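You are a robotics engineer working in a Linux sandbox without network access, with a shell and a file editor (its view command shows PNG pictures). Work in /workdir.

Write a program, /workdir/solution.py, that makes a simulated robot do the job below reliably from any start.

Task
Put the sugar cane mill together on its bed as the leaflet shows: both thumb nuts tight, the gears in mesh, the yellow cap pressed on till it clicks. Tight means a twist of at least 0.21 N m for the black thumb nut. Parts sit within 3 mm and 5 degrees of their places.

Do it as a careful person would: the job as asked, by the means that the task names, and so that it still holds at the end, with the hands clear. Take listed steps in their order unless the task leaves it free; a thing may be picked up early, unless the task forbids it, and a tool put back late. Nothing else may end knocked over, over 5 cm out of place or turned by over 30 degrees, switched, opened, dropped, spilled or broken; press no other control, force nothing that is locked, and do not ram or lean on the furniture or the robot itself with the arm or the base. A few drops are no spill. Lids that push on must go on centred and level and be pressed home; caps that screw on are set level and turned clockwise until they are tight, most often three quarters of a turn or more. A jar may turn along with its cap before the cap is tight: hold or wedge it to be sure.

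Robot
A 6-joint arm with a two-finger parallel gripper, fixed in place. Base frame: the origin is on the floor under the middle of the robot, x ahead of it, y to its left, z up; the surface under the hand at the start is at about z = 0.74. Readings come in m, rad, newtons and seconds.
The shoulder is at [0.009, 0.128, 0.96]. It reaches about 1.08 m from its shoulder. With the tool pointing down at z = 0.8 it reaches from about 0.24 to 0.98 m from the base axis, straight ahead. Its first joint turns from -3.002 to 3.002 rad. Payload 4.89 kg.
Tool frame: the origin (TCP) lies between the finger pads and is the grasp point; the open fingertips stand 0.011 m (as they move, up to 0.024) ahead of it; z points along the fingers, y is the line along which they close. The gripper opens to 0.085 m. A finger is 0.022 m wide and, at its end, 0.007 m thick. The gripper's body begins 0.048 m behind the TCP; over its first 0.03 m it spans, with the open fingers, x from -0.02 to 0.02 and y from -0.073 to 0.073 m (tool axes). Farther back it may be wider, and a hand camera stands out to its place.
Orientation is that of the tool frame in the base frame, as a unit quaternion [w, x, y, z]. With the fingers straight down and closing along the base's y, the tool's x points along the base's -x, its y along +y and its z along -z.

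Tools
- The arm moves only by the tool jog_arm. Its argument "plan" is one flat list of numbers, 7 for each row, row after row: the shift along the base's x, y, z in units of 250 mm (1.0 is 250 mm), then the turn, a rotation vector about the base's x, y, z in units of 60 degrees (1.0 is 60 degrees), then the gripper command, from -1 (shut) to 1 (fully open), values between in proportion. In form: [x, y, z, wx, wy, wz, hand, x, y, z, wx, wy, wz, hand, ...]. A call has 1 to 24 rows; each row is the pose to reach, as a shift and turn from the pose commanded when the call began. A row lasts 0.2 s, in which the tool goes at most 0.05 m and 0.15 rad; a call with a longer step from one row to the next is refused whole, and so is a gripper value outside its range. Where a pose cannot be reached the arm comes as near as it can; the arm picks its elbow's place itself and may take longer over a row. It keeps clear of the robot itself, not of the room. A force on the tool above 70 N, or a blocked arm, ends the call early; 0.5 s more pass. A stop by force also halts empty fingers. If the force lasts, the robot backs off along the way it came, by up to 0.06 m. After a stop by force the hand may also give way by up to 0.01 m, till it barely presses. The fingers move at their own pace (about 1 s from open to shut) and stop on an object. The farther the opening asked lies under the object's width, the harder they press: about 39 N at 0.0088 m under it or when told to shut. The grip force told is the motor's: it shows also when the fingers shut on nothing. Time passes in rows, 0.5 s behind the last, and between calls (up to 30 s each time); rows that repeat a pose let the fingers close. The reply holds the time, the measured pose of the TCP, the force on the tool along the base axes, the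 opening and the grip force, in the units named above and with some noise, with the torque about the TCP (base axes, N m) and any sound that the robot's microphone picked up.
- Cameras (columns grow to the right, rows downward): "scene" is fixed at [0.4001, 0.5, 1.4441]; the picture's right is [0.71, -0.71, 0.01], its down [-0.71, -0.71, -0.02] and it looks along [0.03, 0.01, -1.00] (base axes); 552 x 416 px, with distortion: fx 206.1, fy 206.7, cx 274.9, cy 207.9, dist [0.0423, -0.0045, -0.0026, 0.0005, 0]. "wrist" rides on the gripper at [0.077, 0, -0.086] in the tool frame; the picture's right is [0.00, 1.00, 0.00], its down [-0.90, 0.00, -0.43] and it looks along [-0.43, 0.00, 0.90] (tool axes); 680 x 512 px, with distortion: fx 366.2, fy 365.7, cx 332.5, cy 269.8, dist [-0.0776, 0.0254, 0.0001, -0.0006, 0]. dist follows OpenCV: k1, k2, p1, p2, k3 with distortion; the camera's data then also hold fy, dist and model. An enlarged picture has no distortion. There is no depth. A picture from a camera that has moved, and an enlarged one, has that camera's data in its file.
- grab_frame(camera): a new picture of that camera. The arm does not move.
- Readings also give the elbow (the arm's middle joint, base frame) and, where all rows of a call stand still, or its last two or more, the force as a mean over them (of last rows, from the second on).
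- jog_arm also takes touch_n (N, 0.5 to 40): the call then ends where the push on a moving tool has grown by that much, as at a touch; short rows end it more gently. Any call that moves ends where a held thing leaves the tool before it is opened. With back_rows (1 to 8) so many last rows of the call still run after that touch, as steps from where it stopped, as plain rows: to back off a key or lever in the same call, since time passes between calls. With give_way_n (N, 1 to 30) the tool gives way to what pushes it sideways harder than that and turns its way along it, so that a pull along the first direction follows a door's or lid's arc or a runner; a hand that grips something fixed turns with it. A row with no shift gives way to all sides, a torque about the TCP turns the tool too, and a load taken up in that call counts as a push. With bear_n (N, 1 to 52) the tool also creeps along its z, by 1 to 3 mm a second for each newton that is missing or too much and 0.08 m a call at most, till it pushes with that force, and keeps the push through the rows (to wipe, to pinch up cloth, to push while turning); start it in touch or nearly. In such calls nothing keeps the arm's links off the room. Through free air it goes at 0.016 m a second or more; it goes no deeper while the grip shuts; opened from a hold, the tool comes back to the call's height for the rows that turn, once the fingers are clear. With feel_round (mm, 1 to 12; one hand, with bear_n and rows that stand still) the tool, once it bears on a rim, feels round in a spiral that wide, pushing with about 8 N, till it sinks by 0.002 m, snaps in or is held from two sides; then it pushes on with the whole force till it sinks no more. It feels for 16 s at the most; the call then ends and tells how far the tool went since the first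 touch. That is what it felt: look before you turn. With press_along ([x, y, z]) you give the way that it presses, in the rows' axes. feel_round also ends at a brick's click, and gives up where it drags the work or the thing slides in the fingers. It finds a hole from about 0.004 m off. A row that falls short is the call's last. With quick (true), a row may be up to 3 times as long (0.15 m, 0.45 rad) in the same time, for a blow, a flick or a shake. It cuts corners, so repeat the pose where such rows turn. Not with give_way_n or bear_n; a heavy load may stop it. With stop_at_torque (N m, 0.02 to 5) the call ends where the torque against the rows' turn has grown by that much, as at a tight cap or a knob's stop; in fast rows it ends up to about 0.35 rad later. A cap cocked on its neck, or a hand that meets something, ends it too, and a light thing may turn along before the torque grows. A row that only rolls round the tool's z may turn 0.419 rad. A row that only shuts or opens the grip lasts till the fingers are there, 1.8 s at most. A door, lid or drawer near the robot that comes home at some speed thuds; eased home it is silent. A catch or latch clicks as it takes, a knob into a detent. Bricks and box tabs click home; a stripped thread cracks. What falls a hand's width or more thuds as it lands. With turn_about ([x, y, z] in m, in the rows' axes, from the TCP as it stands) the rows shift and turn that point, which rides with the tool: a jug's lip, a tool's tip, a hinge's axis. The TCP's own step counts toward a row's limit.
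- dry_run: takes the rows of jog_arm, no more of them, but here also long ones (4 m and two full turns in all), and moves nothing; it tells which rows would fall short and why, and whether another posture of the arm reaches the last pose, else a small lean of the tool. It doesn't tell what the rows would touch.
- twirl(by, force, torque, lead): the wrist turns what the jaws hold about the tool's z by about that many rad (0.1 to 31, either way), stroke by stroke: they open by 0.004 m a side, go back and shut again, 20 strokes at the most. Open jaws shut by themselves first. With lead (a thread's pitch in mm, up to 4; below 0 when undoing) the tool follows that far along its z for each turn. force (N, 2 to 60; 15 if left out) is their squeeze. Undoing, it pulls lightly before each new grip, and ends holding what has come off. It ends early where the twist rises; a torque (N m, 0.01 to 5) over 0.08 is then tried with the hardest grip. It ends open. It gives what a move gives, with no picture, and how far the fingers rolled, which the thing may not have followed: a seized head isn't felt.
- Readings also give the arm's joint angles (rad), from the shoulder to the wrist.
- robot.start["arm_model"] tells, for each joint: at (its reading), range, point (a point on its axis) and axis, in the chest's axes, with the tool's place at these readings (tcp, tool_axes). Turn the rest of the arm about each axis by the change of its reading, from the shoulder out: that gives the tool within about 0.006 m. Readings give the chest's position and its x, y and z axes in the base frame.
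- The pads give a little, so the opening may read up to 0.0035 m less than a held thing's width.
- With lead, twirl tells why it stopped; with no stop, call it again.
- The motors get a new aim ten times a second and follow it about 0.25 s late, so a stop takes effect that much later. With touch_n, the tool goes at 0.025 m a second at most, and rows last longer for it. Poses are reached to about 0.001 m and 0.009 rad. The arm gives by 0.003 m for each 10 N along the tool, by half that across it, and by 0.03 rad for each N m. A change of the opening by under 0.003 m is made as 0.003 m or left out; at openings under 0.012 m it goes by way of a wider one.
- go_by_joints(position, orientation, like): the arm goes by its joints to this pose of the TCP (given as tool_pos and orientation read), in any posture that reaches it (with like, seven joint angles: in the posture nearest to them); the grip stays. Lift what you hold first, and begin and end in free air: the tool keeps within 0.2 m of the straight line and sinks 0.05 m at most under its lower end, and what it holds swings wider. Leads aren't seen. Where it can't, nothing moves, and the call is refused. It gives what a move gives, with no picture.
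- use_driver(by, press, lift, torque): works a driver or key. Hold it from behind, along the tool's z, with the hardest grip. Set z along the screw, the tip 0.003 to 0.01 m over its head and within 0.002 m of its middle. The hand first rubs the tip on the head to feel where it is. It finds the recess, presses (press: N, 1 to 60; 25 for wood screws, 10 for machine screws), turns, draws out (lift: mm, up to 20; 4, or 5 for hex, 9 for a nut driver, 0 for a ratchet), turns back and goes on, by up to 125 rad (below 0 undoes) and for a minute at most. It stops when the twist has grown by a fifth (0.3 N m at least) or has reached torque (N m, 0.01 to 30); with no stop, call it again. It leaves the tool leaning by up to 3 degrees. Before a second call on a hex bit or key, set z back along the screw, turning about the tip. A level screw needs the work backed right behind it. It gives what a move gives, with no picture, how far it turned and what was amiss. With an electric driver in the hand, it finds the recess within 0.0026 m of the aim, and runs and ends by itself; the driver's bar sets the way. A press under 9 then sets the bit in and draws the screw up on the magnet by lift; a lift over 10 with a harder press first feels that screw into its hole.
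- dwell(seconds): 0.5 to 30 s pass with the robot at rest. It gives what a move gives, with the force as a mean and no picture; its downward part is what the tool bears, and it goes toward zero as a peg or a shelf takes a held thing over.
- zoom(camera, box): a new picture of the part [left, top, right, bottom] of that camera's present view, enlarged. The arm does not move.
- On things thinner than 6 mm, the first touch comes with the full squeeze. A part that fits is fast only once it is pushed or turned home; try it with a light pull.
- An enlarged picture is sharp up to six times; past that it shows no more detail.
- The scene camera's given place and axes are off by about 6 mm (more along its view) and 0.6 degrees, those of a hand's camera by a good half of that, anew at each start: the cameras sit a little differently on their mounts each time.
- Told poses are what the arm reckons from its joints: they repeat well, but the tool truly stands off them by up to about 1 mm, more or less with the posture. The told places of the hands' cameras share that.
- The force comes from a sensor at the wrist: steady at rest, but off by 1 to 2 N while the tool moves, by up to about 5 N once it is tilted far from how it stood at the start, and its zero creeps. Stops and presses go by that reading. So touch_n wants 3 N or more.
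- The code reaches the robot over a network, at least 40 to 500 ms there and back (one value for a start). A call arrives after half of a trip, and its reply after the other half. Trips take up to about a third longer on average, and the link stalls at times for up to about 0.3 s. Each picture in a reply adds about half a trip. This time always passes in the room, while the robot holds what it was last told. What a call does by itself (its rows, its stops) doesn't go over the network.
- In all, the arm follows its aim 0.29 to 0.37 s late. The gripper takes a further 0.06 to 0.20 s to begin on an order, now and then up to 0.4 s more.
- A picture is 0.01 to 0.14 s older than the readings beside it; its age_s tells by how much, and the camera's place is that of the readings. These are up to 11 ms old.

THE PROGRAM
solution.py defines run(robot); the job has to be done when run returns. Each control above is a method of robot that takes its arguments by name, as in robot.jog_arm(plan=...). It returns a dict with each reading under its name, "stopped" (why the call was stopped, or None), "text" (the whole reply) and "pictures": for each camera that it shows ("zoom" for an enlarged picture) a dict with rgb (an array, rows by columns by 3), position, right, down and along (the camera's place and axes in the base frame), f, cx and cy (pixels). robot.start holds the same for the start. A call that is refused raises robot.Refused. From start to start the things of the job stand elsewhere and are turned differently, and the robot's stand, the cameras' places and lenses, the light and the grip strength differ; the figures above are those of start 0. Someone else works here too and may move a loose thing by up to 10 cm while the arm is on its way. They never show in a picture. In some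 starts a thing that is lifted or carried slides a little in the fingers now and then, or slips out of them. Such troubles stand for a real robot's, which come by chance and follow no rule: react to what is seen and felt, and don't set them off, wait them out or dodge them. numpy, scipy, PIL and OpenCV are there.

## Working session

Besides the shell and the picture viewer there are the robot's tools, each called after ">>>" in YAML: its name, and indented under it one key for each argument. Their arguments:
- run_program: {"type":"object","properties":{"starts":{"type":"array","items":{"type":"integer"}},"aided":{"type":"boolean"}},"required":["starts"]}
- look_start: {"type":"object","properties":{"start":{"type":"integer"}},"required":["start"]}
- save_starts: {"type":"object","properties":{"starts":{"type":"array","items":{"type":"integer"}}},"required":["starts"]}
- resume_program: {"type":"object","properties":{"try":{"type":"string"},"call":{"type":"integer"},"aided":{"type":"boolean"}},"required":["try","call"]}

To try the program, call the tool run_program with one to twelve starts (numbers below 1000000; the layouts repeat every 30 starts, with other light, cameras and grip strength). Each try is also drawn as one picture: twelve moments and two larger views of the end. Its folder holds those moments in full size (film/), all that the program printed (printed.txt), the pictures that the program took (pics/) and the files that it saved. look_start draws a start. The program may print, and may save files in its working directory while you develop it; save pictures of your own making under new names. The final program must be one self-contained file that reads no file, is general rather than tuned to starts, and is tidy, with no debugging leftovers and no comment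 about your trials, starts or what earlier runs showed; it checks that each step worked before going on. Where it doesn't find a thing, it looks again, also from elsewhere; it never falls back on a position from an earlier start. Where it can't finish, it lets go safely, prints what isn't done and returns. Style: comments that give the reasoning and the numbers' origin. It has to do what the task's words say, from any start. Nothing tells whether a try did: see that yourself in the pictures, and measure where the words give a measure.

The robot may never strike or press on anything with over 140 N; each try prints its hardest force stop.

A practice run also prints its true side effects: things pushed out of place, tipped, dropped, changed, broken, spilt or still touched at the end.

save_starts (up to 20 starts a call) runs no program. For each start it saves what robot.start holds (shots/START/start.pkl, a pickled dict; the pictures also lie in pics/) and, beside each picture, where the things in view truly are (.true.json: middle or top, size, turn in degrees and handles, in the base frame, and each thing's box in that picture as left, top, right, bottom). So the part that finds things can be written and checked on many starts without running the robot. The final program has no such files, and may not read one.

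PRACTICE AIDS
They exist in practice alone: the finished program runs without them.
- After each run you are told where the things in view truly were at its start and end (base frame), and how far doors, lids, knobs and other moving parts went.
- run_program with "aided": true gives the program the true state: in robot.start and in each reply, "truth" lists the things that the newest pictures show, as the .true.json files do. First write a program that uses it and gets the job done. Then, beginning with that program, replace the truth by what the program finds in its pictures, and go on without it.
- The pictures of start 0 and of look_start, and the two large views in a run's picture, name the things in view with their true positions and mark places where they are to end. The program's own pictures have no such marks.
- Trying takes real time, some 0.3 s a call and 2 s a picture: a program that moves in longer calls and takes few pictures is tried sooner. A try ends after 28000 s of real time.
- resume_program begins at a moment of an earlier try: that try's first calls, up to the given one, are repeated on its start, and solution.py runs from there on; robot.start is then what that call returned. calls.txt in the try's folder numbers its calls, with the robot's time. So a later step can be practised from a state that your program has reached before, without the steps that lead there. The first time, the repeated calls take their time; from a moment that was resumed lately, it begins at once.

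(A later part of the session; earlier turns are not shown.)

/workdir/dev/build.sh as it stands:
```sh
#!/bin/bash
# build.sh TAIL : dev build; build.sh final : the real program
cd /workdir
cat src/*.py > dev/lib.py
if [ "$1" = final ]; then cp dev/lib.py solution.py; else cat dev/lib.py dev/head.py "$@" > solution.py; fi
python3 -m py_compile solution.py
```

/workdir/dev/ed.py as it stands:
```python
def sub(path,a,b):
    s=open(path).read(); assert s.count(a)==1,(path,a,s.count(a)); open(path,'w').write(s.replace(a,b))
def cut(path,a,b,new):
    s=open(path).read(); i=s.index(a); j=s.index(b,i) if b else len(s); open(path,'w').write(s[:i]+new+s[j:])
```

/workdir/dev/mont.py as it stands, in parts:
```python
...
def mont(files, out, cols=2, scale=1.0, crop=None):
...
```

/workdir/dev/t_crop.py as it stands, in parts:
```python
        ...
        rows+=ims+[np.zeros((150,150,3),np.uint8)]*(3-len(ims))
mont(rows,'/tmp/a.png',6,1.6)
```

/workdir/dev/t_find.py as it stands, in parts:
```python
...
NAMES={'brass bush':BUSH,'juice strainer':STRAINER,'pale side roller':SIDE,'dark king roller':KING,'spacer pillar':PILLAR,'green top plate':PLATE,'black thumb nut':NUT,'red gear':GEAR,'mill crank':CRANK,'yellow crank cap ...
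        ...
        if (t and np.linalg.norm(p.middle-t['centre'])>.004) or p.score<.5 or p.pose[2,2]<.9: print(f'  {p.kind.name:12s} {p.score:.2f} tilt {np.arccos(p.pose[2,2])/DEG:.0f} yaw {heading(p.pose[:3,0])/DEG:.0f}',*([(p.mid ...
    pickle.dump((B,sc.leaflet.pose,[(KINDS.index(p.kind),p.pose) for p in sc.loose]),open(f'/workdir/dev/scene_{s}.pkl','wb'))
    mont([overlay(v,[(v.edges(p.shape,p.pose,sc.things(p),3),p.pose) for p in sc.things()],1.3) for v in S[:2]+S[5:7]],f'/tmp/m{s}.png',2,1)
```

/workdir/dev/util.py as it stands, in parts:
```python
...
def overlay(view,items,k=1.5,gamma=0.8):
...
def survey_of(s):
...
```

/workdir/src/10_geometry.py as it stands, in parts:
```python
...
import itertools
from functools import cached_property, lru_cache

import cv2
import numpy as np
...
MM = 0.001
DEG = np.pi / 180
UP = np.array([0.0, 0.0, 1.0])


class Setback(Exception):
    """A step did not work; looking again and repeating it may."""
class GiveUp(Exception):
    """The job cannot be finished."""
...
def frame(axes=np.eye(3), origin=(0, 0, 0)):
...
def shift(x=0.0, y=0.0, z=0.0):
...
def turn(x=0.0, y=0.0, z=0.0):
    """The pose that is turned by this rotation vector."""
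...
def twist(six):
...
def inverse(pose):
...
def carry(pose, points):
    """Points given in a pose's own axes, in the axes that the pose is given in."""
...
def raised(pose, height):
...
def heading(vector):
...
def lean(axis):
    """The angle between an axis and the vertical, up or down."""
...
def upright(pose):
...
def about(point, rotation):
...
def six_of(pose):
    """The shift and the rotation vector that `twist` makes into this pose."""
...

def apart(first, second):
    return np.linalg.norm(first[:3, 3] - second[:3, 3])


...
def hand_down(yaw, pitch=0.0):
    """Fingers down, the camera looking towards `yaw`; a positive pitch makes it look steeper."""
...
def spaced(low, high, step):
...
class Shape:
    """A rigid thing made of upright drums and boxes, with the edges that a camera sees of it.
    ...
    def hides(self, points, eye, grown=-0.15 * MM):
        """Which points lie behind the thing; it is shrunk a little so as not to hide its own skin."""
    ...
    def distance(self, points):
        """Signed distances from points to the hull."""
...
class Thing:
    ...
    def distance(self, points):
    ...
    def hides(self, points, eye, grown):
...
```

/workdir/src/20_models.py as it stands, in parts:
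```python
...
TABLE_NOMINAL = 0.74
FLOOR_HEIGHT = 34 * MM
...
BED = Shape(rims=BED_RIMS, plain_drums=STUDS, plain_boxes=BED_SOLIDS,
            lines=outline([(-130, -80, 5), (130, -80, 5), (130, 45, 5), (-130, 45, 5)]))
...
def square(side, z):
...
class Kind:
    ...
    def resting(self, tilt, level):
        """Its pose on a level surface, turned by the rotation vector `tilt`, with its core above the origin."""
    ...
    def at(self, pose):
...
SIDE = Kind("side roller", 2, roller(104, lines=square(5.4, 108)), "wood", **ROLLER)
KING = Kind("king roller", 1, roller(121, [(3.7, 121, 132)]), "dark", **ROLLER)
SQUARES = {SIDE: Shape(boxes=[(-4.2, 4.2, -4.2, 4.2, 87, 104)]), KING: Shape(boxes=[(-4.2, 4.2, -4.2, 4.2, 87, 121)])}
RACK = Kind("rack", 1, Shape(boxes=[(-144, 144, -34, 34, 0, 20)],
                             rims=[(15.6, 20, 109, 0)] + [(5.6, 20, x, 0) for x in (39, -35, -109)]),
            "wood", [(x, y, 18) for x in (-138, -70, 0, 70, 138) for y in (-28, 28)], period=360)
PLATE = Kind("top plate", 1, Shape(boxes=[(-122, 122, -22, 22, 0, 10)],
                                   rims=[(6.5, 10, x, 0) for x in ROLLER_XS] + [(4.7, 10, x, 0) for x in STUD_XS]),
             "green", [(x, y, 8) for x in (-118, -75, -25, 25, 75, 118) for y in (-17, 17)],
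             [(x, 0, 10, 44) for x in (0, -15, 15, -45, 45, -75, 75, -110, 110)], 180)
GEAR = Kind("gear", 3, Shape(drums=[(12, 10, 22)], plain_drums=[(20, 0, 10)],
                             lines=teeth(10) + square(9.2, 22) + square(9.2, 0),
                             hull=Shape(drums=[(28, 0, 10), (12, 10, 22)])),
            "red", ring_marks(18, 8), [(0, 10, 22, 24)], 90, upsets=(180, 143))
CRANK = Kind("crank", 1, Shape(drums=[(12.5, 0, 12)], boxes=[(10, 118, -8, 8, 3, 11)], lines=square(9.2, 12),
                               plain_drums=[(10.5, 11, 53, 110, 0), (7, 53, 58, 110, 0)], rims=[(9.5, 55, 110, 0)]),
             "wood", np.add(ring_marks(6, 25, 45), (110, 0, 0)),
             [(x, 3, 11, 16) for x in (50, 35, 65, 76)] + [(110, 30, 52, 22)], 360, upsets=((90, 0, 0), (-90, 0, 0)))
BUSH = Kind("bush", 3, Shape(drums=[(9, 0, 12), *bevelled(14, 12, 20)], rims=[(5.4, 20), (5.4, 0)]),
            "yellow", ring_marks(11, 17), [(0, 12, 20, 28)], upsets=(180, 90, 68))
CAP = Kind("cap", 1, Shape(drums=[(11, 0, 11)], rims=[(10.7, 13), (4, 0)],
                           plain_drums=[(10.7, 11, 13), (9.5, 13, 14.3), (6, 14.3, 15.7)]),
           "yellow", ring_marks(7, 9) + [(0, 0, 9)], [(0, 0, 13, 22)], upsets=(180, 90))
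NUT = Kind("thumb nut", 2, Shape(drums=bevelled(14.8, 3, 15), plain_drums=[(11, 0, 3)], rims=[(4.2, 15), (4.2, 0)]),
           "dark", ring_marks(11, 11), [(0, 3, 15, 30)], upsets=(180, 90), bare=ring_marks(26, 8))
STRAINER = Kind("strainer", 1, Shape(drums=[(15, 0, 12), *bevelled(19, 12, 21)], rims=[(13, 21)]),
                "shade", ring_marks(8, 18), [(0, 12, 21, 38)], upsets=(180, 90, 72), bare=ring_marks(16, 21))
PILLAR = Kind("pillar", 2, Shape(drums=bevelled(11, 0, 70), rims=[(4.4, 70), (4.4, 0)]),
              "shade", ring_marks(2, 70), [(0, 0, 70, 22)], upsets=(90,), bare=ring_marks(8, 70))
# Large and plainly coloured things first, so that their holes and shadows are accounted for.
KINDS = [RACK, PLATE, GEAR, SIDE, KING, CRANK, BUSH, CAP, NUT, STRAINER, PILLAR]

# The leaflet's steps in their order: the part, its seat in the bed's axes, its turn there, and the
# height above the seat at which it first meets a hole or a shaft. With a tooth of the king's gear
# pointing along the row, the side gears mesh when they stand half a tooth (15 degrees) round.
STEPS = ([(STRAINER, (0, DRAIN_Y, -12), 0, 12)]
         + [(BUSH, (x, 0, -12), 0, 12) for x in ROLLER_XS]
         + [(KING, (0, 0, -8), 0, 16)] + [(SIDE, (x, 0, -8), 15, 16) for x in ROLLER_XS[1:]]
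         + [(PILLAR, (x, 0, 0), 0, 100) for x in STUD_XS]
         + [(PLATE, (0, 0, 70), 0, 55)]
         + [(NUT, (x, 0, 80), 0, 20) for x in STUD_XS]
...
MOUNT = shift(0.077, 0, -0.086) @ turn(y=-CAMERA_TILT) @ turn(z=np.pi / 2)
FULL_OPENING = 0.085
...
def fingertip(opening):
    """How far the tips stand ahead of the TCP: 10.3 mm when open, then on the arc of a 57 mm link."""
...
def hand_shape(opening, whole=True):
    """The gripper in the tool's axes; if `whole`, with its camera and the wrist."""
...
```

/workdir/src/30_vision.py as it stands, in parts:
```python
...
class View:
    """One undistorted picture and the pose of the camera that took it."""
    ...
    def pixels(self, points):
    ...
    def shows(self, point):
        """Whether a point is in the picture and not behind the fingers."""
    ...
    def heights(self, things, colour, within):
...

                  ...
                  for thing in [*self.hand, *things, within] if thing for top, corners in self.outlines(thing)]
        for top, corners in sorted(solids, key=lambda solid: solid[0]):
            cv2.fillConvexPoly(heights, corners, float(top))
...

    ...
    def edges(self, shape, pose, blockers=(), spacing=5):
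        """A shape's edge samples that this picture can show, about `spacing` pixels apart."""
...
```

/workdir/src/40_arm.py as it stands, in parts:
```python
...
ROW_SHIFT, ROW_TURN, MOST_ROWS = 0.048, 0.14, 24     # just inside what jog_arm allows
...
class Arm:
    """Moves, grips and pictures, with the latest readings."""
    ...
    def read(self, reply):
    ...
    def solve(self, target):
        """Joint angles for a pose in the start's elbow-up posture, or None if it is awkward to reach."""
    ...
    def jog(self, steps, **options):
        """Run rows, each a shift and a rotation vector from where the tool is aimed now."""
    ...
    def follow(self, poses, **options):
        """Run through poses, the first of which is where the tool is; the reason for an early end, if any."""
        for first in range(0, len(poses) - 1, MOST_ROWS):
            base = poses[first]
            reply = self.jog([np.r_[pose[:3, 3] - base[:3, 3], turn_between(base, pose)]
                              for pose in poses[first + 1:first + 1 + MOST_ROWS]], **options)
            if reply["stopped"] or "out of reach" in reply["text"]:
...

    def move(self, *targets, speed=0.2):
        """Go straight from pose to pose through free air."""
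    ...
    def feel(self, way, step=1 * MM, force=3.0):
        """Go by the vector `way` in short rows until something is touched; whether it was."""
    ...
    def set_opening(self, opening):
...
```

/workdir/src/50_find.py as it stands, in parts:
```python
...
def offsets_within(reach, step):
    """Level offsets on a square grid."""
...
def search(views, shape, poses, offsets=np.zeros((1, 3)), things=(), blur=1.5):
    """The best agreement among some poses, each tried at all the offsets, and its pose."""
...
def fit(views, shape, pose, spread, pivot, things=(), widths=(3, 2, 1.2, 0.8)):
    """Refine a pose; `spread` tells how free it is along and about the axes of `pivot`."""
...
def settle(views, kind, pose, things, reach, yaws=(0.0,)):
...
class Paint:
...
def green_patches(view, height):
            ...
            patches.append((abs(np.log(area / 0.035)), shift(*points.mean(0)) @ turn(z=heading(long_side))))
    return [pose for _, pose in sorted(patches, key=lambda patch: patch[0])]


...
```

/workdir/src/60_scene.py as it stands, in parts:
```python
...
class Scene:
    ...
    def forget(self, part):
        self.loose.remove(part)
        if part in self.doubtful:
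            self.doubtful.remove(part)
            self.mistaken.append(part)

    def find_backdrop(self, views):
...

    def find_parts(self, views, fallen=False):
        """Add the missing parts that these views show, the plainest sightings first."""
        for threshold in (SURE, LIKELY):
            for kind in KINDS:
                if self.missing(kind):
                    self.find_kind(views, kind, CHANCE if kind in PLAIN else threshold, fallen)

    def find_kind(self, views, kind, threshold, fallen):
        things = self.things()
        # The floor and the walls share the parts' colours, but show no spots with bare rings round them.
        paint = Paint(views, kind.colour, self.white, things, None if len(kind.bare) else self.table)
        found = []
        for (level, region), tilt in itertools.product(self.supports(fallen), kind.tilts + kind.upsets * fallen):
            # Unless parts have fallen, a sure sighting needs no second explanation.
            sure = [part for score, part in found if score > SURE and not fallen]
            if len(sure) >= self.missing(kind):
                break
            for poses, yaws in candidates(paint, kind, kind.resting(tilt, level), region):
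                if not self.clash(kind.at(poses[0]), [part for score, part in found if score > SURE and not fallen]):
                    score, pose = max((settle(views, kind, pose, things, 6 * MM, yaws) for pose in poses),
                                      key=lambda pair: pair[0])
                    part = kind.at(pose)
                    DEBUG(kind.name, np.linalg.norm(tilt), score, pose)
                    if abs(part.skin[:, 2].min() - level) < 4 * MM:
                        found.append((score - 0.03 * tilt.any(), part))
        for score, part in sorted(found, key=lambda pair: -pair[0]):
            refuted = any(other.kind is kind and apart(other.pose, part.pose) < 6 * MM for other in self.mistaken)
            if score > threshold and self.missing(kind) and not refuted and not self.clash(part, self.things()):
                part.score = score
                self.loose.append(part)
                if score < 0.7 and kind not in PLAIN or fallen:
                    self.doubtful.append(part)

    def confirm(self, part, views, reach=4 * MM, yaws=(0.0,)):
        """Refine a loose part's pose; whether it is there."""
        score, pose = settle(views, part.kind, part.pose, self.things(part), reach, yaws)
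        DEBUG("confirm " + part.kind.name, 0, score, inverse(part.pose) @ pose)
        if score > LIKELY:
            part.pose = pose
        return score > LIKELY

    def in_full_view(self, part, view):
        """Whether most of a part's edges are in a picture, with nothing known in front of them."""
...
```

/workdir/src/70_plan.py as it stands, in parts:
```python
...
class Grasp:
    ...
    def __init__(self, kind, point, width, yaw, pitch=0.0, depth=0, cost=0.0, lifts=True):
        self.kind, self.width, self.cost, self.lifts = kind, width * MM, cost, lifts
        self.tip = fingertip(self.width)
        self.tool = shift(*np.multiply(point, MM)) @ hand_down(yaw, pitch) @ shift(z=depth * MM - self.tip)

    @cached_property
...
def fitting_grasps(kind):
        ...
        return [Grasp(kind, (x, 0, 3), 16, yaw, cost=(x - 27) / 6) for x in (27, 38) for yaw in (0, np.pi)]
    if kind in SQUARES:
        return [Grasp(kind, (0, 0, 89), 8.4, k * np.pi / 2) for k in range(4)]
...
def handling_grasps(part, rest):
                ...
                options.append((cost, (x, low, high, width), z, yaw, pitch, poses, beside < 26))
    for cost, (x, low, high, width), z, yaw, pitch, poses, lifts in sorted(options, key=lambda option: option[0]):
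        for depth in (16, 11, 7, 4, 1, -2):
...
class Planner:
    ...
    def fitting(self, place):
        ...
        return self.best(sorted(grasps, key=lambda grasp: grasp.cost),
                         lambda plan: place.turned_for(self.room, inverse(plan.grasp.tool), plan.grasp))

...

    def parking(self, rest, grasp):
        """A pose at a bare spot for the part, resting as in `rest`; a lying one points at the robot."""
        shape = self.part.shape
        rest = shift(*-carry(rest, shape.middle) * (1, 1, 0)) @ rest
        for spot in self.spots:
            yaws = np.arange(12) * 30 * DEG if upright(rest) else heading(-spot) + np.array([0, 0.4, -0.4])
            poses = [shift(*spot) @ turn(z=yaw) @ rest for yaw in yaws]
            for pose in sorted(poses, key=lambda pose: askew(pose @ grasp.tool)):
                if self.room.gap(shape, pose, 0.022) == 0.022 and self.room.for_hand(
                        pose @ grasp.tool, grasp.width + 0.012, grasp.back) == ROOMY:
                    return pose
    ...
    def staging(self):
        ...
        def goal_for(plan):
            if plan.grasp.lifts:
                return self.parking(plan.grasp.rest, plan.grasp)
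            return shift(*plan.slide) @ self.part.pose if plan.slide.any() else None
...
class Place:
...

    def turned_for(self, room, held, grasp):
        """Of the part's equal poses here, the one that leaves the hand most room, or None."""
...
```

```bash
cd /workdir; cp -r src dev/src_bak1; cat > /tmp/e.py <<'EOF'
import sys; sys.path.insert(0,'/workdir/dev')
from ed import *
P='/workdir/src/60_scene.py'
cut(P,'    def find_parts(self','    def in_full_view','''    def find_parts(self, views, fallen=False):
        """Add the missing parts that these views show, the plainest sightings first."""
        for kind in KINDS:
            self.accept(self.sightings(views, kind, fallen), CHANCE if kind in PLAIN else SURE, fallen)
        self.accept([found for kind in KINDS for found in self.sightings(views, kind, fallen)], CHANCE, fallen)

    def sightings(self, views, kind, fallen):
        """Agreements and poses at which a missing part of this kind may be."""
        found, things = [], self.things()
        if not self.missing(kind):
            return found
        # The floor and the walls share the parts' colours. A pillar's top may be seen against them all the same.
        paint = Paint(views, kind.colour, self.white, things, None if kind is PILLAR else self.table)
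        for (level, region), tilt in itertools.product(self.supports(fallen), kind.tilts + kind.upsets * fallen):
            # Unless parts have fallen, a sure sighting needs no second explanation.
            if sum(score > SURE for score, _ in found) >= self.missing(kind) and not fallen:
                break
            for poses, yaws in candidates(paint, kind, kind.resting(tilt, level), region):
                if not self.clash(kind.at(poses[0]), [part for score, part in found if score > SURE and not fallen]):
                    score, pose = max((settle(views, kind, pose, things, 6 * MM, yaws) for pose in poses), key=first)
                    part = kind.at(pose)
                    DEBUG(kind.name, np.linalg.norm(tilt), score, pose)
                    if abs(part.skin[:, 2].min() - level) < 4 * MM:
                        found.append((score - 0.03 * tilt.any(), part))
        return found

    def accept(self, sightings, threshold, fallen):
        for score, part in sorted(sightings, key=first, reverse=True):
            kind = part.kind
            refuted = any(other.kind is kind and apart(other.pose, part.pose) < 6 * MM for other in self.mistaken)
            if score > threshold and self.missing(kind) and not refuted and not self.clash(part, self.things()):
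                part.score = score
                self.loose.append(part)
                if score < 0.7 and kind not in PLAIN or fallen:
                    self.doubtful.append(part)

    def confirm(self, part, views, reach=4 * MM):
        """Refine a loose part's pose; whether it is there."""
        score, pose = settle(views, part.kind, part.pose, self.things(part), reach)
        DEBUG("confirm " + part.kind.name, 0, score, inverse(part.pose) @ pose)
        there = score > (LIKELY if upright(part.pose) else CHANCE)
        if there:
            part.pose = pose
        return there

''')
sub(P,'''        if part in self.doubtful:
            self.doubtful.remove(part)
            self.mistaken.append(part)
''','''        if part in self.doubtful:
            self.doubtful.remove(part)
            self.mistaken.append(part)
''')
P='/workdir/src/10_geometry.py'
sub(P,'from functools import cached_property, lru_cache\n','from functools import cached_property, lru_cache\nfrom operator import itemgetter\n')
sub(P,'UP = np.array([0.0, 0.0, 1.0])\n','UP = np.array([0.0, 0.0, 1.0])\nfirst = itemgetter(0)\n')
sub(P,'''def apart(first, second):
    return np.linalg.norm(first[:3, 3] - second[:3, 3])''','''def apart(one, other):
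    return np.linalg.norm(one[:3, 3] - other[:3, 3])''')
P='/workdir/src/40_arm.py'
sub(P,'''        for first in range(0, len(poses) - 1, MOST_ROWS):
            base = poses[first]
''','''        for k in range(0, len(poses) - 1, MOST_ROWS):
            base = poses[k]
''')
sub(P,'poses[first + 1:first + 1 + MOST_ROWS]','poses[k + 1:k + 1 + MOST_ROWS]')
sub('/workdir/src/30_vision.py','key=lambda solid: solid[0]','key=first')
sub('/workdir/src/50_find.py','key=lambda patch: patch[0]','key=first')
P='/workdir/src/70_plan.py'
sub(P,'key=lambda option: option[0]','key=first')
sub(P,'key=lambda pair: pair[0]','key=first')
sub(P,'if kind in SQUARES:','if kind in (KING, SIDE):')
P='/workdir/src/20_models.py'
cut(P,'SQUARES = {SIDE','RACK = Kind','')
sub(P,'''KINDS = [RACK, PLATE, GEAR, SIDE, KING, CRANK, BUSH, CAP, NUT, STRAINER, PILLAR]
''','''KINDS = [RACK, PLATE, GEAR, SIDE, KING, CRANK, BUSH, CAP, NUT, STRAINER, PILLAR]
# Squares, whose turn shows only in a close-up, and the steps in which it is open to doubt.
SQUARES = {SIDE: (Shape(boxes=[(-4.2, 4.2, -4.2, 4.2, 87, 104)]), 2 * DEG),
           KING: (Shape(boxes=[(-4.2, 4.2, -4.2, 4.2, 87, 121)]), 2 * DEG),
           GEAR: (Shape(lines=square(9.2, 22), hull=Shape(drums=[(12, 21, 22)])), 30 * DEG)}
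''')
EOF
python3 /tmp/e.py
cat > src/80_look.py <<'EOF'
# ---------------------------------------------------------------------------- looking round

# Changes to a wanted view, the smallest first: their cost, turn, pitch and the factor on its distance.
VIEW_CHANGES = sorted((abs(yaw) + 3 * abs(pitch) + 4 * (factor - 1), yaw, pitch, factor) for yaw, pitch, factor
                      in itertools.product(np.arange(-5, 6) * 0.5, np.arange(-5, 4) * 0.15, (1, 1.25)))


def aimed(point, distance, yaw, pitch):
    """The tool's pose that puts a point in the middle of the camera's view, at this distance."""
    axes = hand_down(yaw, pitch)
    camera = axes @ MOUNT
    return shift(*(point - camera[:3, 3] - distance * camera[:3, 2])) @ axes


class Lookout:
    """Takes the hand about the table, and keeps the scene up to date with what its camera sees."""

    def __init__(self, arm):
        self.arm, self.scene = arm, None
        self.bearings = itertools.cycle((0.8, -0.8, 1.6, -1.6, 0.0))
        self.bearing = 0.0          # of the next looks, from straight outwards; it changes after a setback
        self.surveys = 0

    def room(self):
        return Room(self.arm, self.scene.things(), self.scene.level)

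    def travel(self, end, load=()):
        """Go to a pose over whatever is in the way. A load is kept low, where a slip does least harm."""
        hand = (hand_shape(round(self.arm.opening, 3)), np.eye(4))
        for margin in (0.012, 0.006) if load else (0.03, 0.01):
            route = self.room().route(end, [hand, *load], margin)
            if route:
                return self.arm.move(*route)
        raise Setback("no clear way was found")

    def look(self, point, distance, span, yaw=0.0, pitch=0.0, part=None):
        """A picture of a point, from as near to the view asked for as leaves `part` in sight and the hand room."""
        room, least, best = self.room(), np.inf, None
        for cost, more_yaw, more_pitch, factor in VIEW_CHANGES:
            pose = aimed(point, distance * factor, heading(point) + yaw + more_yaw, pitch + more_pitch)
            if cost < least and room.gap(hand_shape(FULL_OPENING), pose, 0.03) == 0.03 and room.reaches(pose):
                if part:
                    points, eye = part.skin[::20], (pose @ MOUNT)[:3, 3]
                    cost += 5 * np.any([thing.hides(points, eye, 0) for thing in self.scene.things(part)], 0).mean()
                if cost < least:
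                    least, best = cost, pose
        if best is None:
            raise Setback("no place to look from was found")
        if np.abs(best - self.arm.pose).max() > 0.01:
            self.travel(best)
        if self.arm.opening < FULL_OPENING - 3 * MM:
            self.arm.set_opening(FULL_OPENING)
        return self.arm.picture(point, span)

    def bed_guesses(self):
        """Places to look for the bed: green areas in the scene camera's picture, then all round the robot."""
        picture = self.arm.robot.grab_frame(camera="scene")["pictures"]["scene"]
        yield from (pose[:3, 3] for pose in green_patches(View(picture), TABLE_NOMINAL + FLOOR_HEIGHT))
        for angle in heading(self.arm.pose[:3, 3]) + np.array([0, 0.6, 1.2, -0.6, -1.2]):
            yield np.array([0.68 * np.cos(angle), 0.68 * np.sin(angle), TABLE_NOMINAL + FLOOR_HEIGHT])

    def find_bed(self):
        """The bed's pose to a few millimetres. The hand keeps above anything that could stand on the table."""
        for point in self.bed_guesses():
            poses = (aimed(point, 0.45, heading(point), pitch) for pitch in (0.1, 0, -0.2, 0.3))
            pose = next((pose for pose in poses if self.arm.solve(pose) is not None), None)
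            if pose is not None:
                self.arm.move(pose)
                view = self.arm.picture(point, 0.6)
                for patch in green_patches(view, point[2]):
                    # The spout faces the robot, and the middle hole lies 17.5 mm behind the tray's middle.
                    guess = patch @ turn(z=np.pi * (patch[:3, 1] @ point < 0)) @ shift(y=17.5 * MM)
                    score, bed = search([view], BED, [guess @ turn(z=yaw * DEG) for yaw in range(-8, 9)],
                                        offsets_within(0.03, 2 * MM))
                    if score > 0.4:
                        return bed
        raise Setback("the bed was not seen")

    def set_up(self):
        """Find the bed, calibrate the camera on it and find the parts."""
        arm = self.arm
        arm.mount_error = np.eye(4)
        self.scene = Scene(self.find_bed())
        bed = self.scene.bed.pose
        middle = carry(bed, (0, -0.015, 0))
        back = heading(bed[:3, 1]) - heading(middle) + 0.2 * self.bearing
        views = [self.look(middle, 0.3, 0.25, back + yaw) for yaw in (0, 1.5, 2.6, -2.6, -1.5)]
        views.append(self.look(middle, 0.36, 0.25, back, -0.4))
        arm.mount_error, bed = calibrate(views, arm.picture(carry(arm.pose, (0.011, 0, -0.005)), 0.125), bed)
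        self.scene = Scene(bed)
        self.take_stock()

    def survey(self):
        """Overlapping pictures of the whole table, aimed differently each time."""
        bed, views, odd = self.scene.bed.pose, [], self.surveys % 2
        xs = (-0.52, -0.28, 0, 0.28, 0.52) if odd else (-0.45, -0.15, 0.15, 0.45)
        for x, y in [(x, -0.13 - 0.04 * odd) for x in xs] + [(x, 0.12) for x in xs[::-1]]:
            point = carry(bed, (x, y, -FLOOR_HEIGHT))
            yaw = heading(bed[:3, 1]) - 0.6 * x - heading(point) + 0.3 * odd + 0.3 * self.bearing
            views.append(self.look(point, 0.46, 0.62, yaw, 0.3 if odd else 0.15))
        self.surveys += 1
        self.scene.find_backdrop(views)
        self.scene.mistaken.clear()
        return views

    def take_stock(self, near=None, fallen=False):
        """Look for the missing parts: round the point where one was lost, if any, then twice all over the table."""
        scene = self.scene
        for sweep in range(near is None, 3):
            if sweep == 0:
                near = near * (1, 1, 0) + scene.level * UP
                views = [self.look(near, 0.38, 0.5, self.bearing + yaw, 0.15) for yaw in (0, 1.3, -1.3)]
            else:
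                views = self.survey()
            # A false sighting may have stood in the way of a true one, so each refusal earns another search.
            for _ in range(3):
                scene.find_parts(views, fallen or sweep == 2)
                if all([self.check(part) for part in scene.doubtful[:]]):
                    break
            if not any(map(scene.missing, KINDS)):
                return

    def check(self, part):
        """Measure a loose part from near by, from two sides if need be; if it is not there, forget it."""
        scene, views, flat = self.scene, [], lean(part.pose[:3, 2]) < 8 * DEG
        for yaw in (0, 1.4):
            views.append(self.look(part.middle, 0.28, 0.07 + 2.4 * part.shape.size, self.bearing + yaw, part=part))
            # One view cannot tell how high a part that lies or leans is propped up.
            if (flat or len(views) == 2) and scene.confirm(part, views[-1:] if flat else views, 0.012):
                if part in scene.doubtful:
                    scene.doubtful.remove(part)
                return True
        scene.forget(part)
        return False

    def inspect(self, part):
        """Measure a part and what stands round it, any of which may have been moved; whether it is there."""
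        scene = self.scene
        view = self.look(part.middle, 0.28, 0.36, self.bearing, part=part)
        gone = [other for other in scene.loose
                if other is not part and scene.in_full_view(other, view) and not scene.confirm(other, [view])]
        for other in gone + [part]:
            if not self.check(other):
                self.take_stock(other.middle)
        if part in scene.loose and part.kind in SQUARES and upright(part.pose):
            shape, step = SQUARES[part.kind]
            view = self.arm.picture(carry(part.pose, shape.middle), 0.05)
            poses = [part.pose @ turn(z=yaw) for yaw in np.arange(0, 89 * DEG, step)]
            score, pose = search([view], shape, poses, offsets_within(0.8 * MM, 0.4 * MM), blur=2.5)
            DEBUG("square", 0, score, inverse(part.pose) @ pose)
            part.pose = frame(pose[:3, :3], part.pose[:3, 3])
        return part in scene.loose

    def on_place(self, place, view):
        """The part that a picture shows on a place or above it on its shaft, or None."""
        kind, things = place.kind, self.scene.things()
        yaws = {KING: (0, 22, 45, 67), SIDE: (0, 22, 45, 67), GEAR: range(-15, 15, 3), CRANK: range(-12, 13)}
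        poses = [place.pose @ turn(z=yaw * DEG) for yaw in yaws.get(kind, (0,))]
        offsets = offsets_within(1 * MM, 0.5 * MM) + spaced(-1 * MM, place.mouth, 0.5 * MM)[:, None, None] * UP
        pose = search([view], kind.shape, poses, offsets.reshape(-1, 3), things, blur=2.5)[1]
        pose = fit([view], kind.shape, pose, [0.5 * MM, 0.5 * MM, 1.5 * MM, 0.01, 0.01, 0.03 if kind.period else 1e-4],
                   pose @ shift(*kind.shape.middle), things, (5, 3, 2, 1))
        score = search([view], kind.shape, [pose], things=things)[0]
        DEBUG("on_place " + kind.name, 0, score, inverse(place.pose) @ pose)
        return kind.at(pose) if score > LIKELY else None


EOF
cat > src/90_job.py <<'EOF'
# ---------------------------------------------------------------------------- the job

MOST_GOES = 10                            # at one step, counting those that only move a part out or aside
THREAD_PITCH = 1.25 * MM                  # of the studs, which are M8
NUT_TORQUE = 0.3                          # N m: well over the 0.21 asked, far under what strips M8
FREE_ABOVE = {NUT: 7.5 * MM, CAP: 1 * MM}               # where a part meets its thread or its catch
SWAY = {GEAR: 12 * DEG, CRANK: 8 * DEG, PLATE: 1 * DEG}     # turns that find a square, a tooth gap or the studs


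class Hold:
    """A part in the fingers; `pose` is its pose in the tool's axes."""

    def __init__(self, arm, plan):
        self.arm, self.part, self.grasp = arm, plan.part, plan.grasp
        # The pads centre the part and square it up; the rest of the hand's small miss remains.
        miss = six_of(inverse(arm.pose) @ self.part.pose @ self.grasp.tool)
        self.pose = twist(miss * (1, 0, 1, 0, 1, 0)) @ inverse(self.grasp.tool)
        # The part has not been lifted yet, so what the camera makes of it now tells the camera's bias.
        self.seen = self.sight(self.pose, 1 * MM, 0)[1]

    @property
    def thing(self):
        return self.part.kind.at(self.arm.pose @ self.pose)

    def height(self, goal):
        return self.thing.pose[2, 3] - goal[2, 3]

    def sight(self, guess, slide, tilt):
        """The agreement and pose in the tool of the part, which may have slid and tilted so far between the pads."""
        arm, shape = self.arm, self.part.shape
        pads = shift(z=self.grasp.tip - 8 * MM)
        view = arm.picture(carry(arm.pose @ guess, shape.middle), 0.03 + 3 * shape.size)
        poses = [arm.pose @ pads @ turn(y=angle) @ inverse(pads) @ guess for angle in spaced(-tilt, tilt, 2 * DEG)]
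        offsets = offsets_within(slide, 0.5 * MM)[:, (0, 2, 1)] @ arm.pose[:3, :3].T
        pose = search([view], shape, poses, offsets, blur=2.5)[1]
        pose = fit([view], shape, pose, [2 * MM, 0.3 * MM, 2 * MM, 0.005, 0.04, 0.04 if self.part.kind is GEAR else 0.003],
                   arm.pose @ pads, widths=(5, 3, 2, 1))
        return search([view], shape, [pose])[0], inverse(arm.pose) @ pose

    def follow_slide(self):
        """Allow for how the part has slid in the fingers since it was last seen."""
        score, seen = self.sight(self.seen, 10 * MM, 16 * DEG)
        change = seen @ inverse(self.seen)
        corners = carry(self.seen, self.part.shape.corners)
        DEBUG("in hand", 0, score, change)
        if score < CHANCE:
            raise Setback(f"the {self.part.kind.name} was not seen in the fingers")
        # Smaller changes are within what the picture can tell, and what a chamfer makes up for.
        if np.linalg.norm(carry(change, corners) - corners, axis=1).max() > 1.2 * MM:
            self.pose, self.seen = change @ self.pose, seen


class Job:
    """Carries out the leaflet's steps in their order, going at each again until it is seen to be done."""

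    def __init__(self, robot):
        self.robot, self.arm = robot, Arm(robot)
        self.lookout = Lookout(self.arm)
        self.places, self.hold = [], None
        self.lost_at = None         # where a part left the fingers

    @property
    def scene(self):
        return self.lookout.scene

    def persist(self, name, go):
        """Repeat `go` until it reports success, looking from another side after each setback."""
        for _ in range(MOST_GOES):
            try:
                self.clear_hand()
                if go():
                    self.lookout.bearing = 0.0
                    return
            except (Setback, self.robot.Refused) as setback:
                print(f"{name}: {setback}")
                self.lookout.bearing = next(self.lookout.bearings)
        raise GiveUp(f"{name}: no success in {MOST_GOES} goes")

    def set_up(self):
        self.lookout.set_up()
        self.places = [Place(self.scene.bed.pose, *step) for step in STEPS]
        return True

    def assemble(self):
        self.persist("finding the mill", self.set_up)
        for place in self.places:
            self.persist(place.kind.name, lambda: self.go_at(place))

    # -- one step

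    def go_at(self, place):
        """One go at a step, or at moving a part so that the next go can take it; whether the step is done."""
        kind, part = place.kind, None
        if place.tried and self.scene.missing(kind):
            middle = carry(place.pose, kind.shape.middle)
            part = self.lookout.on_place(place, self.lookout.look(
                middle, 0.28, 0.07 + 2.4 * kind.shape.size, self.lookout.bearing, part=kind.at(place.pose)))
            if self.approve(place, part):
                return True
        if part:
            plan = self.in_place(place, fitting_grasps(kind), part.pose[2, 3] - place.pose[2, 3])
            self.grip(plan)
            self.hold = Hold(self.arm, plan)
        else:
            if place.tried and kind in (GEAR, CRANK):
                self.square_up(place)
            plan = self.plan_for(place)
            if plan is None:
                return False
            self.take(plan)
            self.bring(place, plan.goal)
        if not self.lower(place, plan.goal):
            self.bring(place, plan.goal)
            if not self.lower(place, plan.goal):
                raise Setback("it would not go down to its seat")
        if kind is NUT:
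            place.fastened = self.tighten(plan.goal)
        if kind is CAP:
            place.fastened = self.press_home()
        self.let_go(6 * MM, 0.03)
        self.arm.set_opening(FULL_OPENING)
        view = self.arm.picture(carry(place.pose, kind.shape.middle), 0.05 + 2.4 * kind.shape.size)
        if not self.approve(place, self.lookout.on_place(place, view)):
            raise Setback("it was not seen to be home" if place.fastened else "it is not fast")
        return True

    def approve(self, place, part):
        """Count a step as done if its part is fastened and was seen within the 3 mm allowed."""
        place.done = bool(part and place.fastened and apart(part.pose, place.pose) < 2.5 * MM)
        if place.done:
            self.scene.fitted.append(place.kind.at(frame(part.pose[:3, :3], place.pose[:3, 3])))
            self.lost_at = None
        return place.done

    def plan_for(self, place):
        """The plan to fit a part that has just been looked at; None if something had to be moved first."""
        scene, kind = self.scene, place.kind
        if scene.missing(kind) and (place.tried or not any(part.kind is kind for part in scene.loose)) or self.lost_at is not None:
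            near, self.lost_at = self.lost_at, None
            self.lookout.take_stock(near, fallen=near is not None or place.tried)
        parts = sorted((part for part in scene.loose if part.kind is kind), key=lambda part: apart(part.pose, place.pose))
        if not parts:
            raise Setback("none was found")
        part = next((part for part in parts if len(parts) > 1 and Planner(self.arm, scene, part).fitting(place)), parts[0])
        if not self.lookout.inspect(part):
            raise Setback("it is no longer where it was")
        neighbours = sorted((other for other in scene.loose if other is not part and other.kind.holds
                             and part.distance(other.skin).min() < 0.05), key=lambda other: part.distance(other.skin).min())
        for least in (TIGHT, 0.2 * MM):
            plan = Planner(self.arm, scene, part, least).fitting(place)
            if plan:
                return plan
            for other in [part] + neighbours:
                plan = Planner(self.arm, scene, other, least).staging()
                if plan:
                    self.take(plan)
                    if plan.grasp.lifts:
                        self.put_down(plan.goal)
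                    else:
                        self.scene.loose.append(self.let_go(7 * MM))
                    return None
        raise Setback("there is no room to take it")

    def in_place(self, place, grasps, height=0.0):
        """Hover over a place, ready to pinch what stands `height` above its seat; the plan for that."""
        for grasp in grasps:
            goal = place.turned_for(self.lookout.room(), grasp)
            if goal is not None:
                plan = Plan(place.kind.at(raised(goal, height)), grasp)
                plan.goal = goal
                self.arm.set_opening(plan.opening)
                self.lookout.travel(raised(goal, max(place.mouth, height + grasp.back) + 5 * MM) @ grasp.tool)
                return plan
        raise Setback("there is no room for the hand at its place")

    def square_up(self, place):
        """Pinch the square shaft that a gear or the crank goes on, which turns it the right way."""
        plan = self.in_place(place, [Grasp(place.kind, (0, 0, 3), 8.4, yaw) for yaw in np.arange(4) * np.pi / 2])
        self.grip(plan)
        self.arm.set_opening(plan.opening)
        self.arm.move(raised(self.arm.pose, place.mouth + 0.02), speed=0.1)

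    # -- taking and letting go

    def take(self, plan):
        """Look at a loose part once more from just above it, grip it, and slide it free if need be."""
        arm, part, grasp = self.arm, plan.part, plan.grasp
        arm.set_opening(plan.opening)
        self.lookout.travel(part.pose @ grasp.tool @ shift(z=-grasp.back))
        if not self.scene.confirm(part, [arm.picture(part.middle, 0.05 + 2.4 * part.shape.size)]):
            raise Setback(f"the {part.kind.name} is no longer where it was")
        arm.move(part.pose @ grasp.tool @ shift(z=5 * MM - grasp.back), speed=0.05)
        self.grip(plan)
        self.scene.loose.remove(part)
        self.hold = Hold(arm, plan)
        if plan.slide.any() and arm.feel(plan.slide + 0.5 * MM * UP, 4 * MM, 8):
            self.scene.loose.append(self.let_go(7 * MM))
            raise Setback(f"the {part.kind.name} would not slide free")

    def grip(self, plan):
        """Feel the way in from the hover and close; without the part's width between the pads, back out."""
        arm, width = self.arm, plan.grasp.width
        hover, tool = arm.pose, plan.part.pose @ plan.grasp.tool
        if arm.feel(tool[:3, 3] - hover[:3, 3], 3 * MM, 5) and apart(arm.pose, tool) > 2.5 * MM:
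            trouble = "the fingers met something on their way in"
        else:
            # From 8.8 mm under a thing's width on, the fingers give their full squeeze.
            arm.set_opening(width - 0.01)
            if self.grips(width):
                return
            trouble = f"the fingers closed to {arm.opening / MM:.0f} mm instead of {width / MM:.0f}"
            arm.set_opening(plan.opening)
        arm.move(hover, speed=0.05)
        raise Setback(trouble)

    def grips(self, width):
        """Whether something of this width is held; the pads give by up to 3.5 mm."""
        return -3.5 * MM < self.arm.opening - width < 1.3 * MM and self.arm.squeeze > 5

    def let_go(self, wider, further=0.0):
        """Open a little and draw back along the fingers; the part as it was left."""
        part, grasp, self.hold = self.hold.thing, self.hold.grasp, None
        self.arm.set_opening(grasp.width + wider)
        self.arm.move(self.arm.pose @ shift(z=-grasp.back - further), speed=0.08)
        return part

    def carry_over(self, goal, height):
        """Bring the held part to just over `height` above a pose, allowing for how it has slid on the way."""
        arm, hold = self.arm, self.hold
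        self.lookout.travel(raised(goal, height + 0.015) @ inverse(hold.pose), [(hold.part.shape, hold.pose)])
        if not self.grips(hold.grasp.width):
            raise Setback(f"the {hold.part.kind.name} left the fingers")
        hold.follow_slide()
        arm.move(raised(goal, height + 6 * MM) @ inverse(hold.pose), speed=0.05)
        # A second, short move takes up most of what the joints fell short by.
        arm.move(shift(*(raised(goal, height + 4 * MM) - hold.thing.pose)[:3, 3]) @ arm.pose)

    def put_down(self, goal):
        self.carry_over(goal, 0.0)
        self.arm.feel(-UP * 0.012)
        self.scene.loose.append(self.let_go(0.012))

    def clear_hand(self):
        """Put down at a bare spot what a setback has left in the fingers, or note where it was lost."""
        hold = self.hold
        if hold is None:
            return
        # A part that will not come up is caught on its place, and is safe there.
        if not self.grips(hold.grasp.width) or self.arm.feel(UP * 0.01, 2 * MM, 10):
            self.lost_at = self.let_go(7 * MM, 0.02).middle
            return
        planner = Planner(self.arm, self.scene, hold.thing)
        goal = planner.parking(hold.grasp.rest, inverse(hold.pose), hold.grasp)
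        if goal is None:
            raise Setback(f"there is nowhere to put the {hold.part.kind.name} down")
        self.put_down(goal)

    # -- fitting

    def bring(self, place, goal):
        self.carry_over(goal, place.mouth)
        place.tried = True
        if place.room_at(self.lookout.room(), goal @ inverse(self.hold.pose), self.hold.grasp) < 0:
            raise Setback("it has slid too far in the fingers")

    def lower(self, place, goal):
        """Feel the held part down, working it in wherever it catches; whether it got to its seat.

        Every edge that a part can catch on is at least 8 mm up, so within 3 mm it is past them all.
        """
        arm, hold, rest = self.arm, self.hold, FREE_ABOVE.get(place.kind, 0.0)

        def sinks(*forces):
            for force in forces:
                arm.feel(-UP * (hold.height(goal) - rest + 2.5 * MM), 1.5 * MM, force)
                if hold.height(goal) < rest + 3 * MM:
                    return True
            return False

        if sinks(3, 6):
            return True
        for reach in (2, 2, 4):
            if place.kind in SWAY:
                yaws = SWAY[place.kind] * np.sin(np.linspace(0, 2 * np.pi, MOST_ROWS + 1))
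                arm.follow([about(hold.thing.pose[:3, 3], yaw * UP) @ arm.pose for yaw in yaws], bear_n=4)
                if sinks(4):
                    return True
            arm.jog(np.zeros((5, 6)), bear_n=8, feel_round=reach)
            if not self.grips(hold.grasp.width):
                raise Setback("it left the fingers")
            if sinks(4, 6):
                return True
        return False

    def tighten(self, goal):
        """Run the nut down; whether the twist rose to the torque. The hand follows it to 2 mm under its seat at most."""
        for _ in range(5):
            turns = (self.hold.height(goal) + 2 * MM) / THREAD_PITCH
            if turns < 0.2:
                break
            reply = self.robot.twirl(by=min(31, 2 * np.pi * turns), lead=THREAD_PITCH / MM, torque=NUT_TORQUE)
            if "rose to the torque" in self.arm.read(reply)["text"]:
                return True
        return False

    def press_home(self):
        """Press the cap on, harder each time, until it is heard to click; whether it was."""
        self.arm.heard = ""
        for force in (12, 18, 26):
            self.arm.feel(-UP * (2 + force / 3) * MM, 0.5 * MM, force)
            if "snap" in self.arm.heard or "click" in self.arm.heard:
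                return True
        return False

    def leave(self):
        """Empty the hand, if need be onto whatever is under it, and take it well above the mill."""
        for empty in (self.clear_hand, self.set_down_here):
            try:
                empty()
                self.arm.move(raised(self.arm.pose, 0.08))
                return
            except (Setback, self.robot.Refused) as setback:
                print(f"leaving: {setback}")

    def set_down_here(self):
        if self.hold:
            self.arm.feel(-UP * (self.hold.thing.skin[:, 2].min() - self.scene.level + 5 * MM), 3 * MM)
            self.let_go(7 * MM)


def run(robot):
    job = Job(robot)
    try:
        job.assemble()
    except GiveUp as reason:
        print(f"Giving up. {reason}")
    job.leave()
    undone = [kind.name for kind, *_ in STEPS[sum(place.done for place in job.places):]]
    print("Not fitted: " + ", ".join(undone) if undone else "The mill is together: nuts tight, cap clicked on.")
EOF
cat > /tmp/e.py <<'EOF'
import sys; sys.path.insert(0,'/workdir/dev')
from ed import *
P='/workdir/src/70_plan.py'
sub(P,'lambda plan: place.turned_for(self.room, inverse(plan.grasp.tool), plan.grasp))','lambda plan: place.turned_for(self.room, plan.grasp))')
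cut(P,'    def turned_for',None,'''    def room_at(self, room, tool, grasp):
        """The gap that the hand has here. Its tips are meant to end just above the seat, so that is not counted."""
        return room.for_hand(raised(tool, 4.5 * MM), grasp.width + 6 * MM, self.mouth + 0.015)

    def turned_for(self, room, grasp):
        """Of the part's equal poses here, the one that leaves the hand most room, or None."""
        poses = [self.pose @ turn(z=yaw) for yaw in np.arange(0, 6.28, self.kind.period or 15 * DEG)]
        best, worth = None, TIGHT / MM - 1
        for cost, pose in sorted(((0.3 * askew(pose @ grasp.tool), pose) for pose in poses), key=first):
            if worth > ROOMY / MM - cost - 0.5:
                break
            gap = self.room_at(room, pose @ grasp.tool, grasp)
            if gap > TIGHT and gap / MM - cost > worth:
                best, worth = pose, gap / MM - cost
        return best


''')
sub(P,'''    def parking(self, rest, grasp):
        """A pose at a bare spot for the part, resting as in `rest`; a lying one points at the robot."""
        shape = self.part.shape
        rest = shift(*-carry(rest, shape.middle) * (1, 1, 0)) @ rest
''','''    def parking(self, grasp, tool):
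        """A pose at a bare spot for the part, with the tool at `tool` in its axes; a lying one points at the robot."""
        shape = self.part.shape
        rest = shift(*-carry(grasp.rest, shape.middle) * (1, 1, 0)) @ grasp.rest
        rest = raised(rest, self.scene.level - carry(rest, shape.corners)[:, 2].min())
''')
sub(P,'''askew(pose @ grasp.tool)):
                if self.room.gap(shape, pose, 0.022) == 0.022 and self.room.for_hand(
                        pose @ grasp.tool, grasp.width + 0.012, grasp.back) == ROOMY:''','''askew(pose @ tool)):
                if self.room.gap(shape, pose, 0.022) == 0.022 and self.room.for_hand(
                        pose @ tool, grasp.width + 0.012, grasp.back) == ROOMY:''')
sub(P,'self.parking(plan.grasp.rest, plan.grasp)','self.parking(plan.grasp, plan.grasp.tool)')
sub(P,'''        self.tip = fingertip(self.width)
''','''        self.tip = fingertip(self.width)
        self.rest = np.eye(4)       # how the part is to be put down
''')
sub('/workdir/src/90_job.py','planner.parking(hold.grasp.rest, inverse(hold.pose), hold.grasp)','planner.parking(hold.grasp, inverse(hold.pose))')
EOF
python3 /tmp/e.py; dev/build.sh final; cd dev; (OMP_NUM_THREADS=1 timeout 560 python3 -u t_find.py 0 1 3 4 5 6 7 8 9 > /tmp/f1.txt 2>&1 &) ; OMP_NUM_THREADS=1 timeout 560 python3 -u t_find.py 10 11 12 13 14 15 16 17 19 > /tmp/f2.txt 2>&1; sleep 15; cat /tmp/f1.txt /tmp/f2.txt
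```

```text
== start 0 2.0 45.6 missing ['crank'] doubt ['pillar 0.69', 'side roller 0.60'] True
  side roller  0.60 tilt 46 yaw -47 [-2.39  1.49 -0.78] 46 35.0
== start 1 2.4 42.7 missing ['crank'] doubt ['side roller 0.69', 'king roller 0.70', 'pillar 0.63', 'pillar 0.62', 'side roller 0.58'] True
  gear         0.48 tilt 0 yaw 63 [-1.51 -0.42 -0.63] 0 -118.0
  side roller  0.58 tilt 89 yaw 47 [-3.04 -1.39 -0.82] 90 137.0
== start 3 2.2 12.5 missing [] doubt ['side roller 0.67', 'king roller 0.68', 'pillar 0.67', 'pillar 0.56'] True
== start 4 1.5 35.7 missing [] doubt ['crank 0.64', 'pillar 0.58', 'pillar 0.53', 'king roller 0.41'] True
  gear         0.46 tilt 0 yaw 23 [ 0.52 -1.1   0.67] 0 113.0
  king roller  0.41 tilt 90 yaw 151 [ 1.11 -0.66  0.35] 90 -70.0
== start 5 2.4 36.4 missing ['strainer'] doubt ['side roller 0.68', 'side roller 0.66', 'pillar 0.62', 'king roller 0.55', 'pillar 0.52'] True
  gear         0.48 tilt 0 yaw 17 [-1.32 -0.44 -0.58] 0 -163.0
  gear         0.42 tilt 0 yaw 82 [-1.08 -0.75 -0.53] 0 -98.0
  king roller  0.55 tilt 90 yaw 176 [-0.53 -0.93 -0.93] 90 -93.0
== start 6 2.4 14.5 missing [] doubt ['king roller 0.67', 'crank 0.65', 'strainer 0.67', 'pillar 0.60', 'pillar 0.56'] True
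== start 7 1.7 9.6 missing [] doubt ['side roller 0.69', 'king roller 0.70', 'bush 0.64', 'pillar 0.66', 'strainer 0.61', 'pillar 0.57'] True
  gear         0.49 tilt 0 yaw 85 [ 0.18 -0.31  0.05] 0 -5.0
  gear         0.43 tilt 0 yaw 17 [ 0.79 -0.    0.08] 0 77.0
== start 8 1.8 9.4 missing ['strainer'] doubt ['king roller 0.67', 'pillar 0.66'] True
== start 9 2.3 48.5 missing ['crank', 'strainer', 'pillar'] doubt ['pillar 0.70', 'side roller 0.59'] True
  side roller  0.59 tilt 89 yaw 42 [-1.54  1.02 -0.77] 90 133.0
== start 10 2.6 34.5 missing [] doubt ['side roller 0.44'] True
  side roller  0.44 tilt 90 yaw 139 [2.9  2.08 0.76] 90 -52.0
== start 11 1.9 38.8 missing ['crank'] doubt ['pillar 0.61', 'side roller 0.59'] True
  gear         0.49 tilt 0 yaw 2 [-0.73 -0.44  0.07] 0 2.0
  gear         0.46 tilt 0 yaw 12 [ 0.12 -1.09  0.04] 0 -168.0
  side roller  0.59 tilt 89 yaw 39 [-1.69 -1.38  0.27] 90 130.0
== start 12 1.9 12.4 missing [] doubt ['strainer 0.65', 'pillar 0.67', 'pillar 0.58'] True
  strainer     0.65 tilt 0 yaw -0 [-4.55 -7.2   0.53] 0 158.0
== start 13 2.4 12.6 missing [] doubt ['side roller 0.70', 'king roller 0.68', 'pillar 0.66', 'pillar 0.65'] True
== start 14 2.0 28.3 missing [] doubt ['pillar 0.69', 'king roller 0.46'] True
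  king roller  0.46 tilt 91 yaw 41 [ 0.55  1.06 -0.29] 90 131.0
== start 15 2.3 30.1 missing [] doubt ['pillar 0.67', 'pillar 0.64', 'king roller 0.62'] True
== start 16 2.4 61.3 missing [] doubt ['pillar 0.63', 'king roller 0.60', 'side roller 0.45'] True
  gear         0.49 tilt 0 yaw 12 [-1.6  -0.7   0.52] 0 12.0
  king roller  0.60 tilt 90 yaw 147 [-0.85 -1.77  0.22] 90 56.0
  side roller  0.45 tilt 71 yaw -34 [-2.92 -0.41  0.19] 72 -137.0
== start 17 2.5 13.5 missing [] doubt ['king roller 0.69'] True
== start 19 1.6 49.2 missing ['crank'] doubt ['side roller 0.67', 'king roller 0.68', 'pillar 0.69', 'pillar 0.69', 'side roller 0.56'] True
  side roller  0.56 tilt 89 yaw 24 [-0.19 -1.77  0.97] 90 137.0
```

```bash
cd /workdir; cat > /tmp/e.py <<'EOF'
import sys; sys.path.insert(0,'/workdir/dev')
from ed import *
P='/workdir/src/60_scene.py'
cut(P,'        for kind in KINDS:\n            self.accept(self.sightings','    def sightings','''        found = {}
        for threshold, kind in itertools.product((SURE, LIKELY, CHANCE), KINDS):
            # Each part that is added explains more of the pictures, so the search for the rest is renewed.
            key = kind, len(self.loose)
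            if key not in found:
                found[key] = self.sightings(views, kind, fallen)
            self.accept(found[key], CHANCE if kind in PLAIN else threshold, fallen)

''')
EOF
python3 /tmp/e.py; dev/build.sh final; cd dev; cat > t_kind.py <<'EOF'
from t_find import *
s=int(sys.argv[1]); kind=[k for k in KINDS if k.name.startswith(sys.argv[2])][0]
S,B,V=survey_of(s); sc=Scene(B); sc.find_backdrop(S)
for k in KINDS[:KINDS.index(kind)]:
    t=time.time(); sc.accept(sc.sightings(S,k,False),.4,False); print(k.name,round(time.time()-t,1),sc.missing(k))
log=[]; lib.DEBUG=lambda n,tl,x,p:log.append((x,tl,p))
sc.sightings(S,kind,False); ims=[]
T={tuple(np.round(t['centre'],2)):t for v in V for t in (v.truth or []) if NAMES.get(t['name']) is kind}.values()
for t in T: log.insert(0,(9,0,shift(*(t['centre']-kind.shape.middle))))
for x,tl,p in log[:12]:
    c=carry(p,kind.core); print(round(x,2),round(tl/DEG),carry(inverse(B),c)*1e3,p[:3,2],kind.at(p).skin[:,2].min()-sc.level)
    for v in [v for v in S if v.shows(c)][:2]:
        im=overlay(v,[(v.edges(kind.shape,p,(),3),p)] if x<9 else [],2); im=cv2.getRectSubPix(im,(300,300),tuple(map(float,v.pixels(c)*2))); cv2.putText(im,f'{x:.2f} {tl/DEG:.0f}',(2,14),0,.5,(255,0,0),1); ims.append(im)
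if ims: mont(ims[:12],'/tmp/a.png',4,1)
EOF
OMP_NUM_THREADS=1 python3 t_kind.py 8 str
```

```text
rack 4.4 0
top plate 2.0 0
gear 1.8 0
side roller 0.9 0
king roller 0.8 0
crank 1.5 0
bush 0.6 0
cap 0.3 0
thumb nut 0.6 0
9 0 [-182.71  -67.82  -16.54] [0. 0. 1.] -0.0005426971708375472
0.57 0 [220.07  30.47 -15.85] [ 0. -0.  1.] 0.0001493886842308667
0.36 0 [  32.35 -200.84  -15.98] [-0.  0.  1.] 1.4586353127676865e-05
0.55 0 [ 285.57 -186.19  -16.07] [-0. -0.  1.] -7.349182587079728e-05
-0.05 0 [ 113.26 -200.89  -16.01] [-0. -0.  1.] -1.5246816990499568e-05
-0.04 0 [  92.87 -199.15  -15.99] [-0. -0.  1.] 8.679107829978605e-06
```

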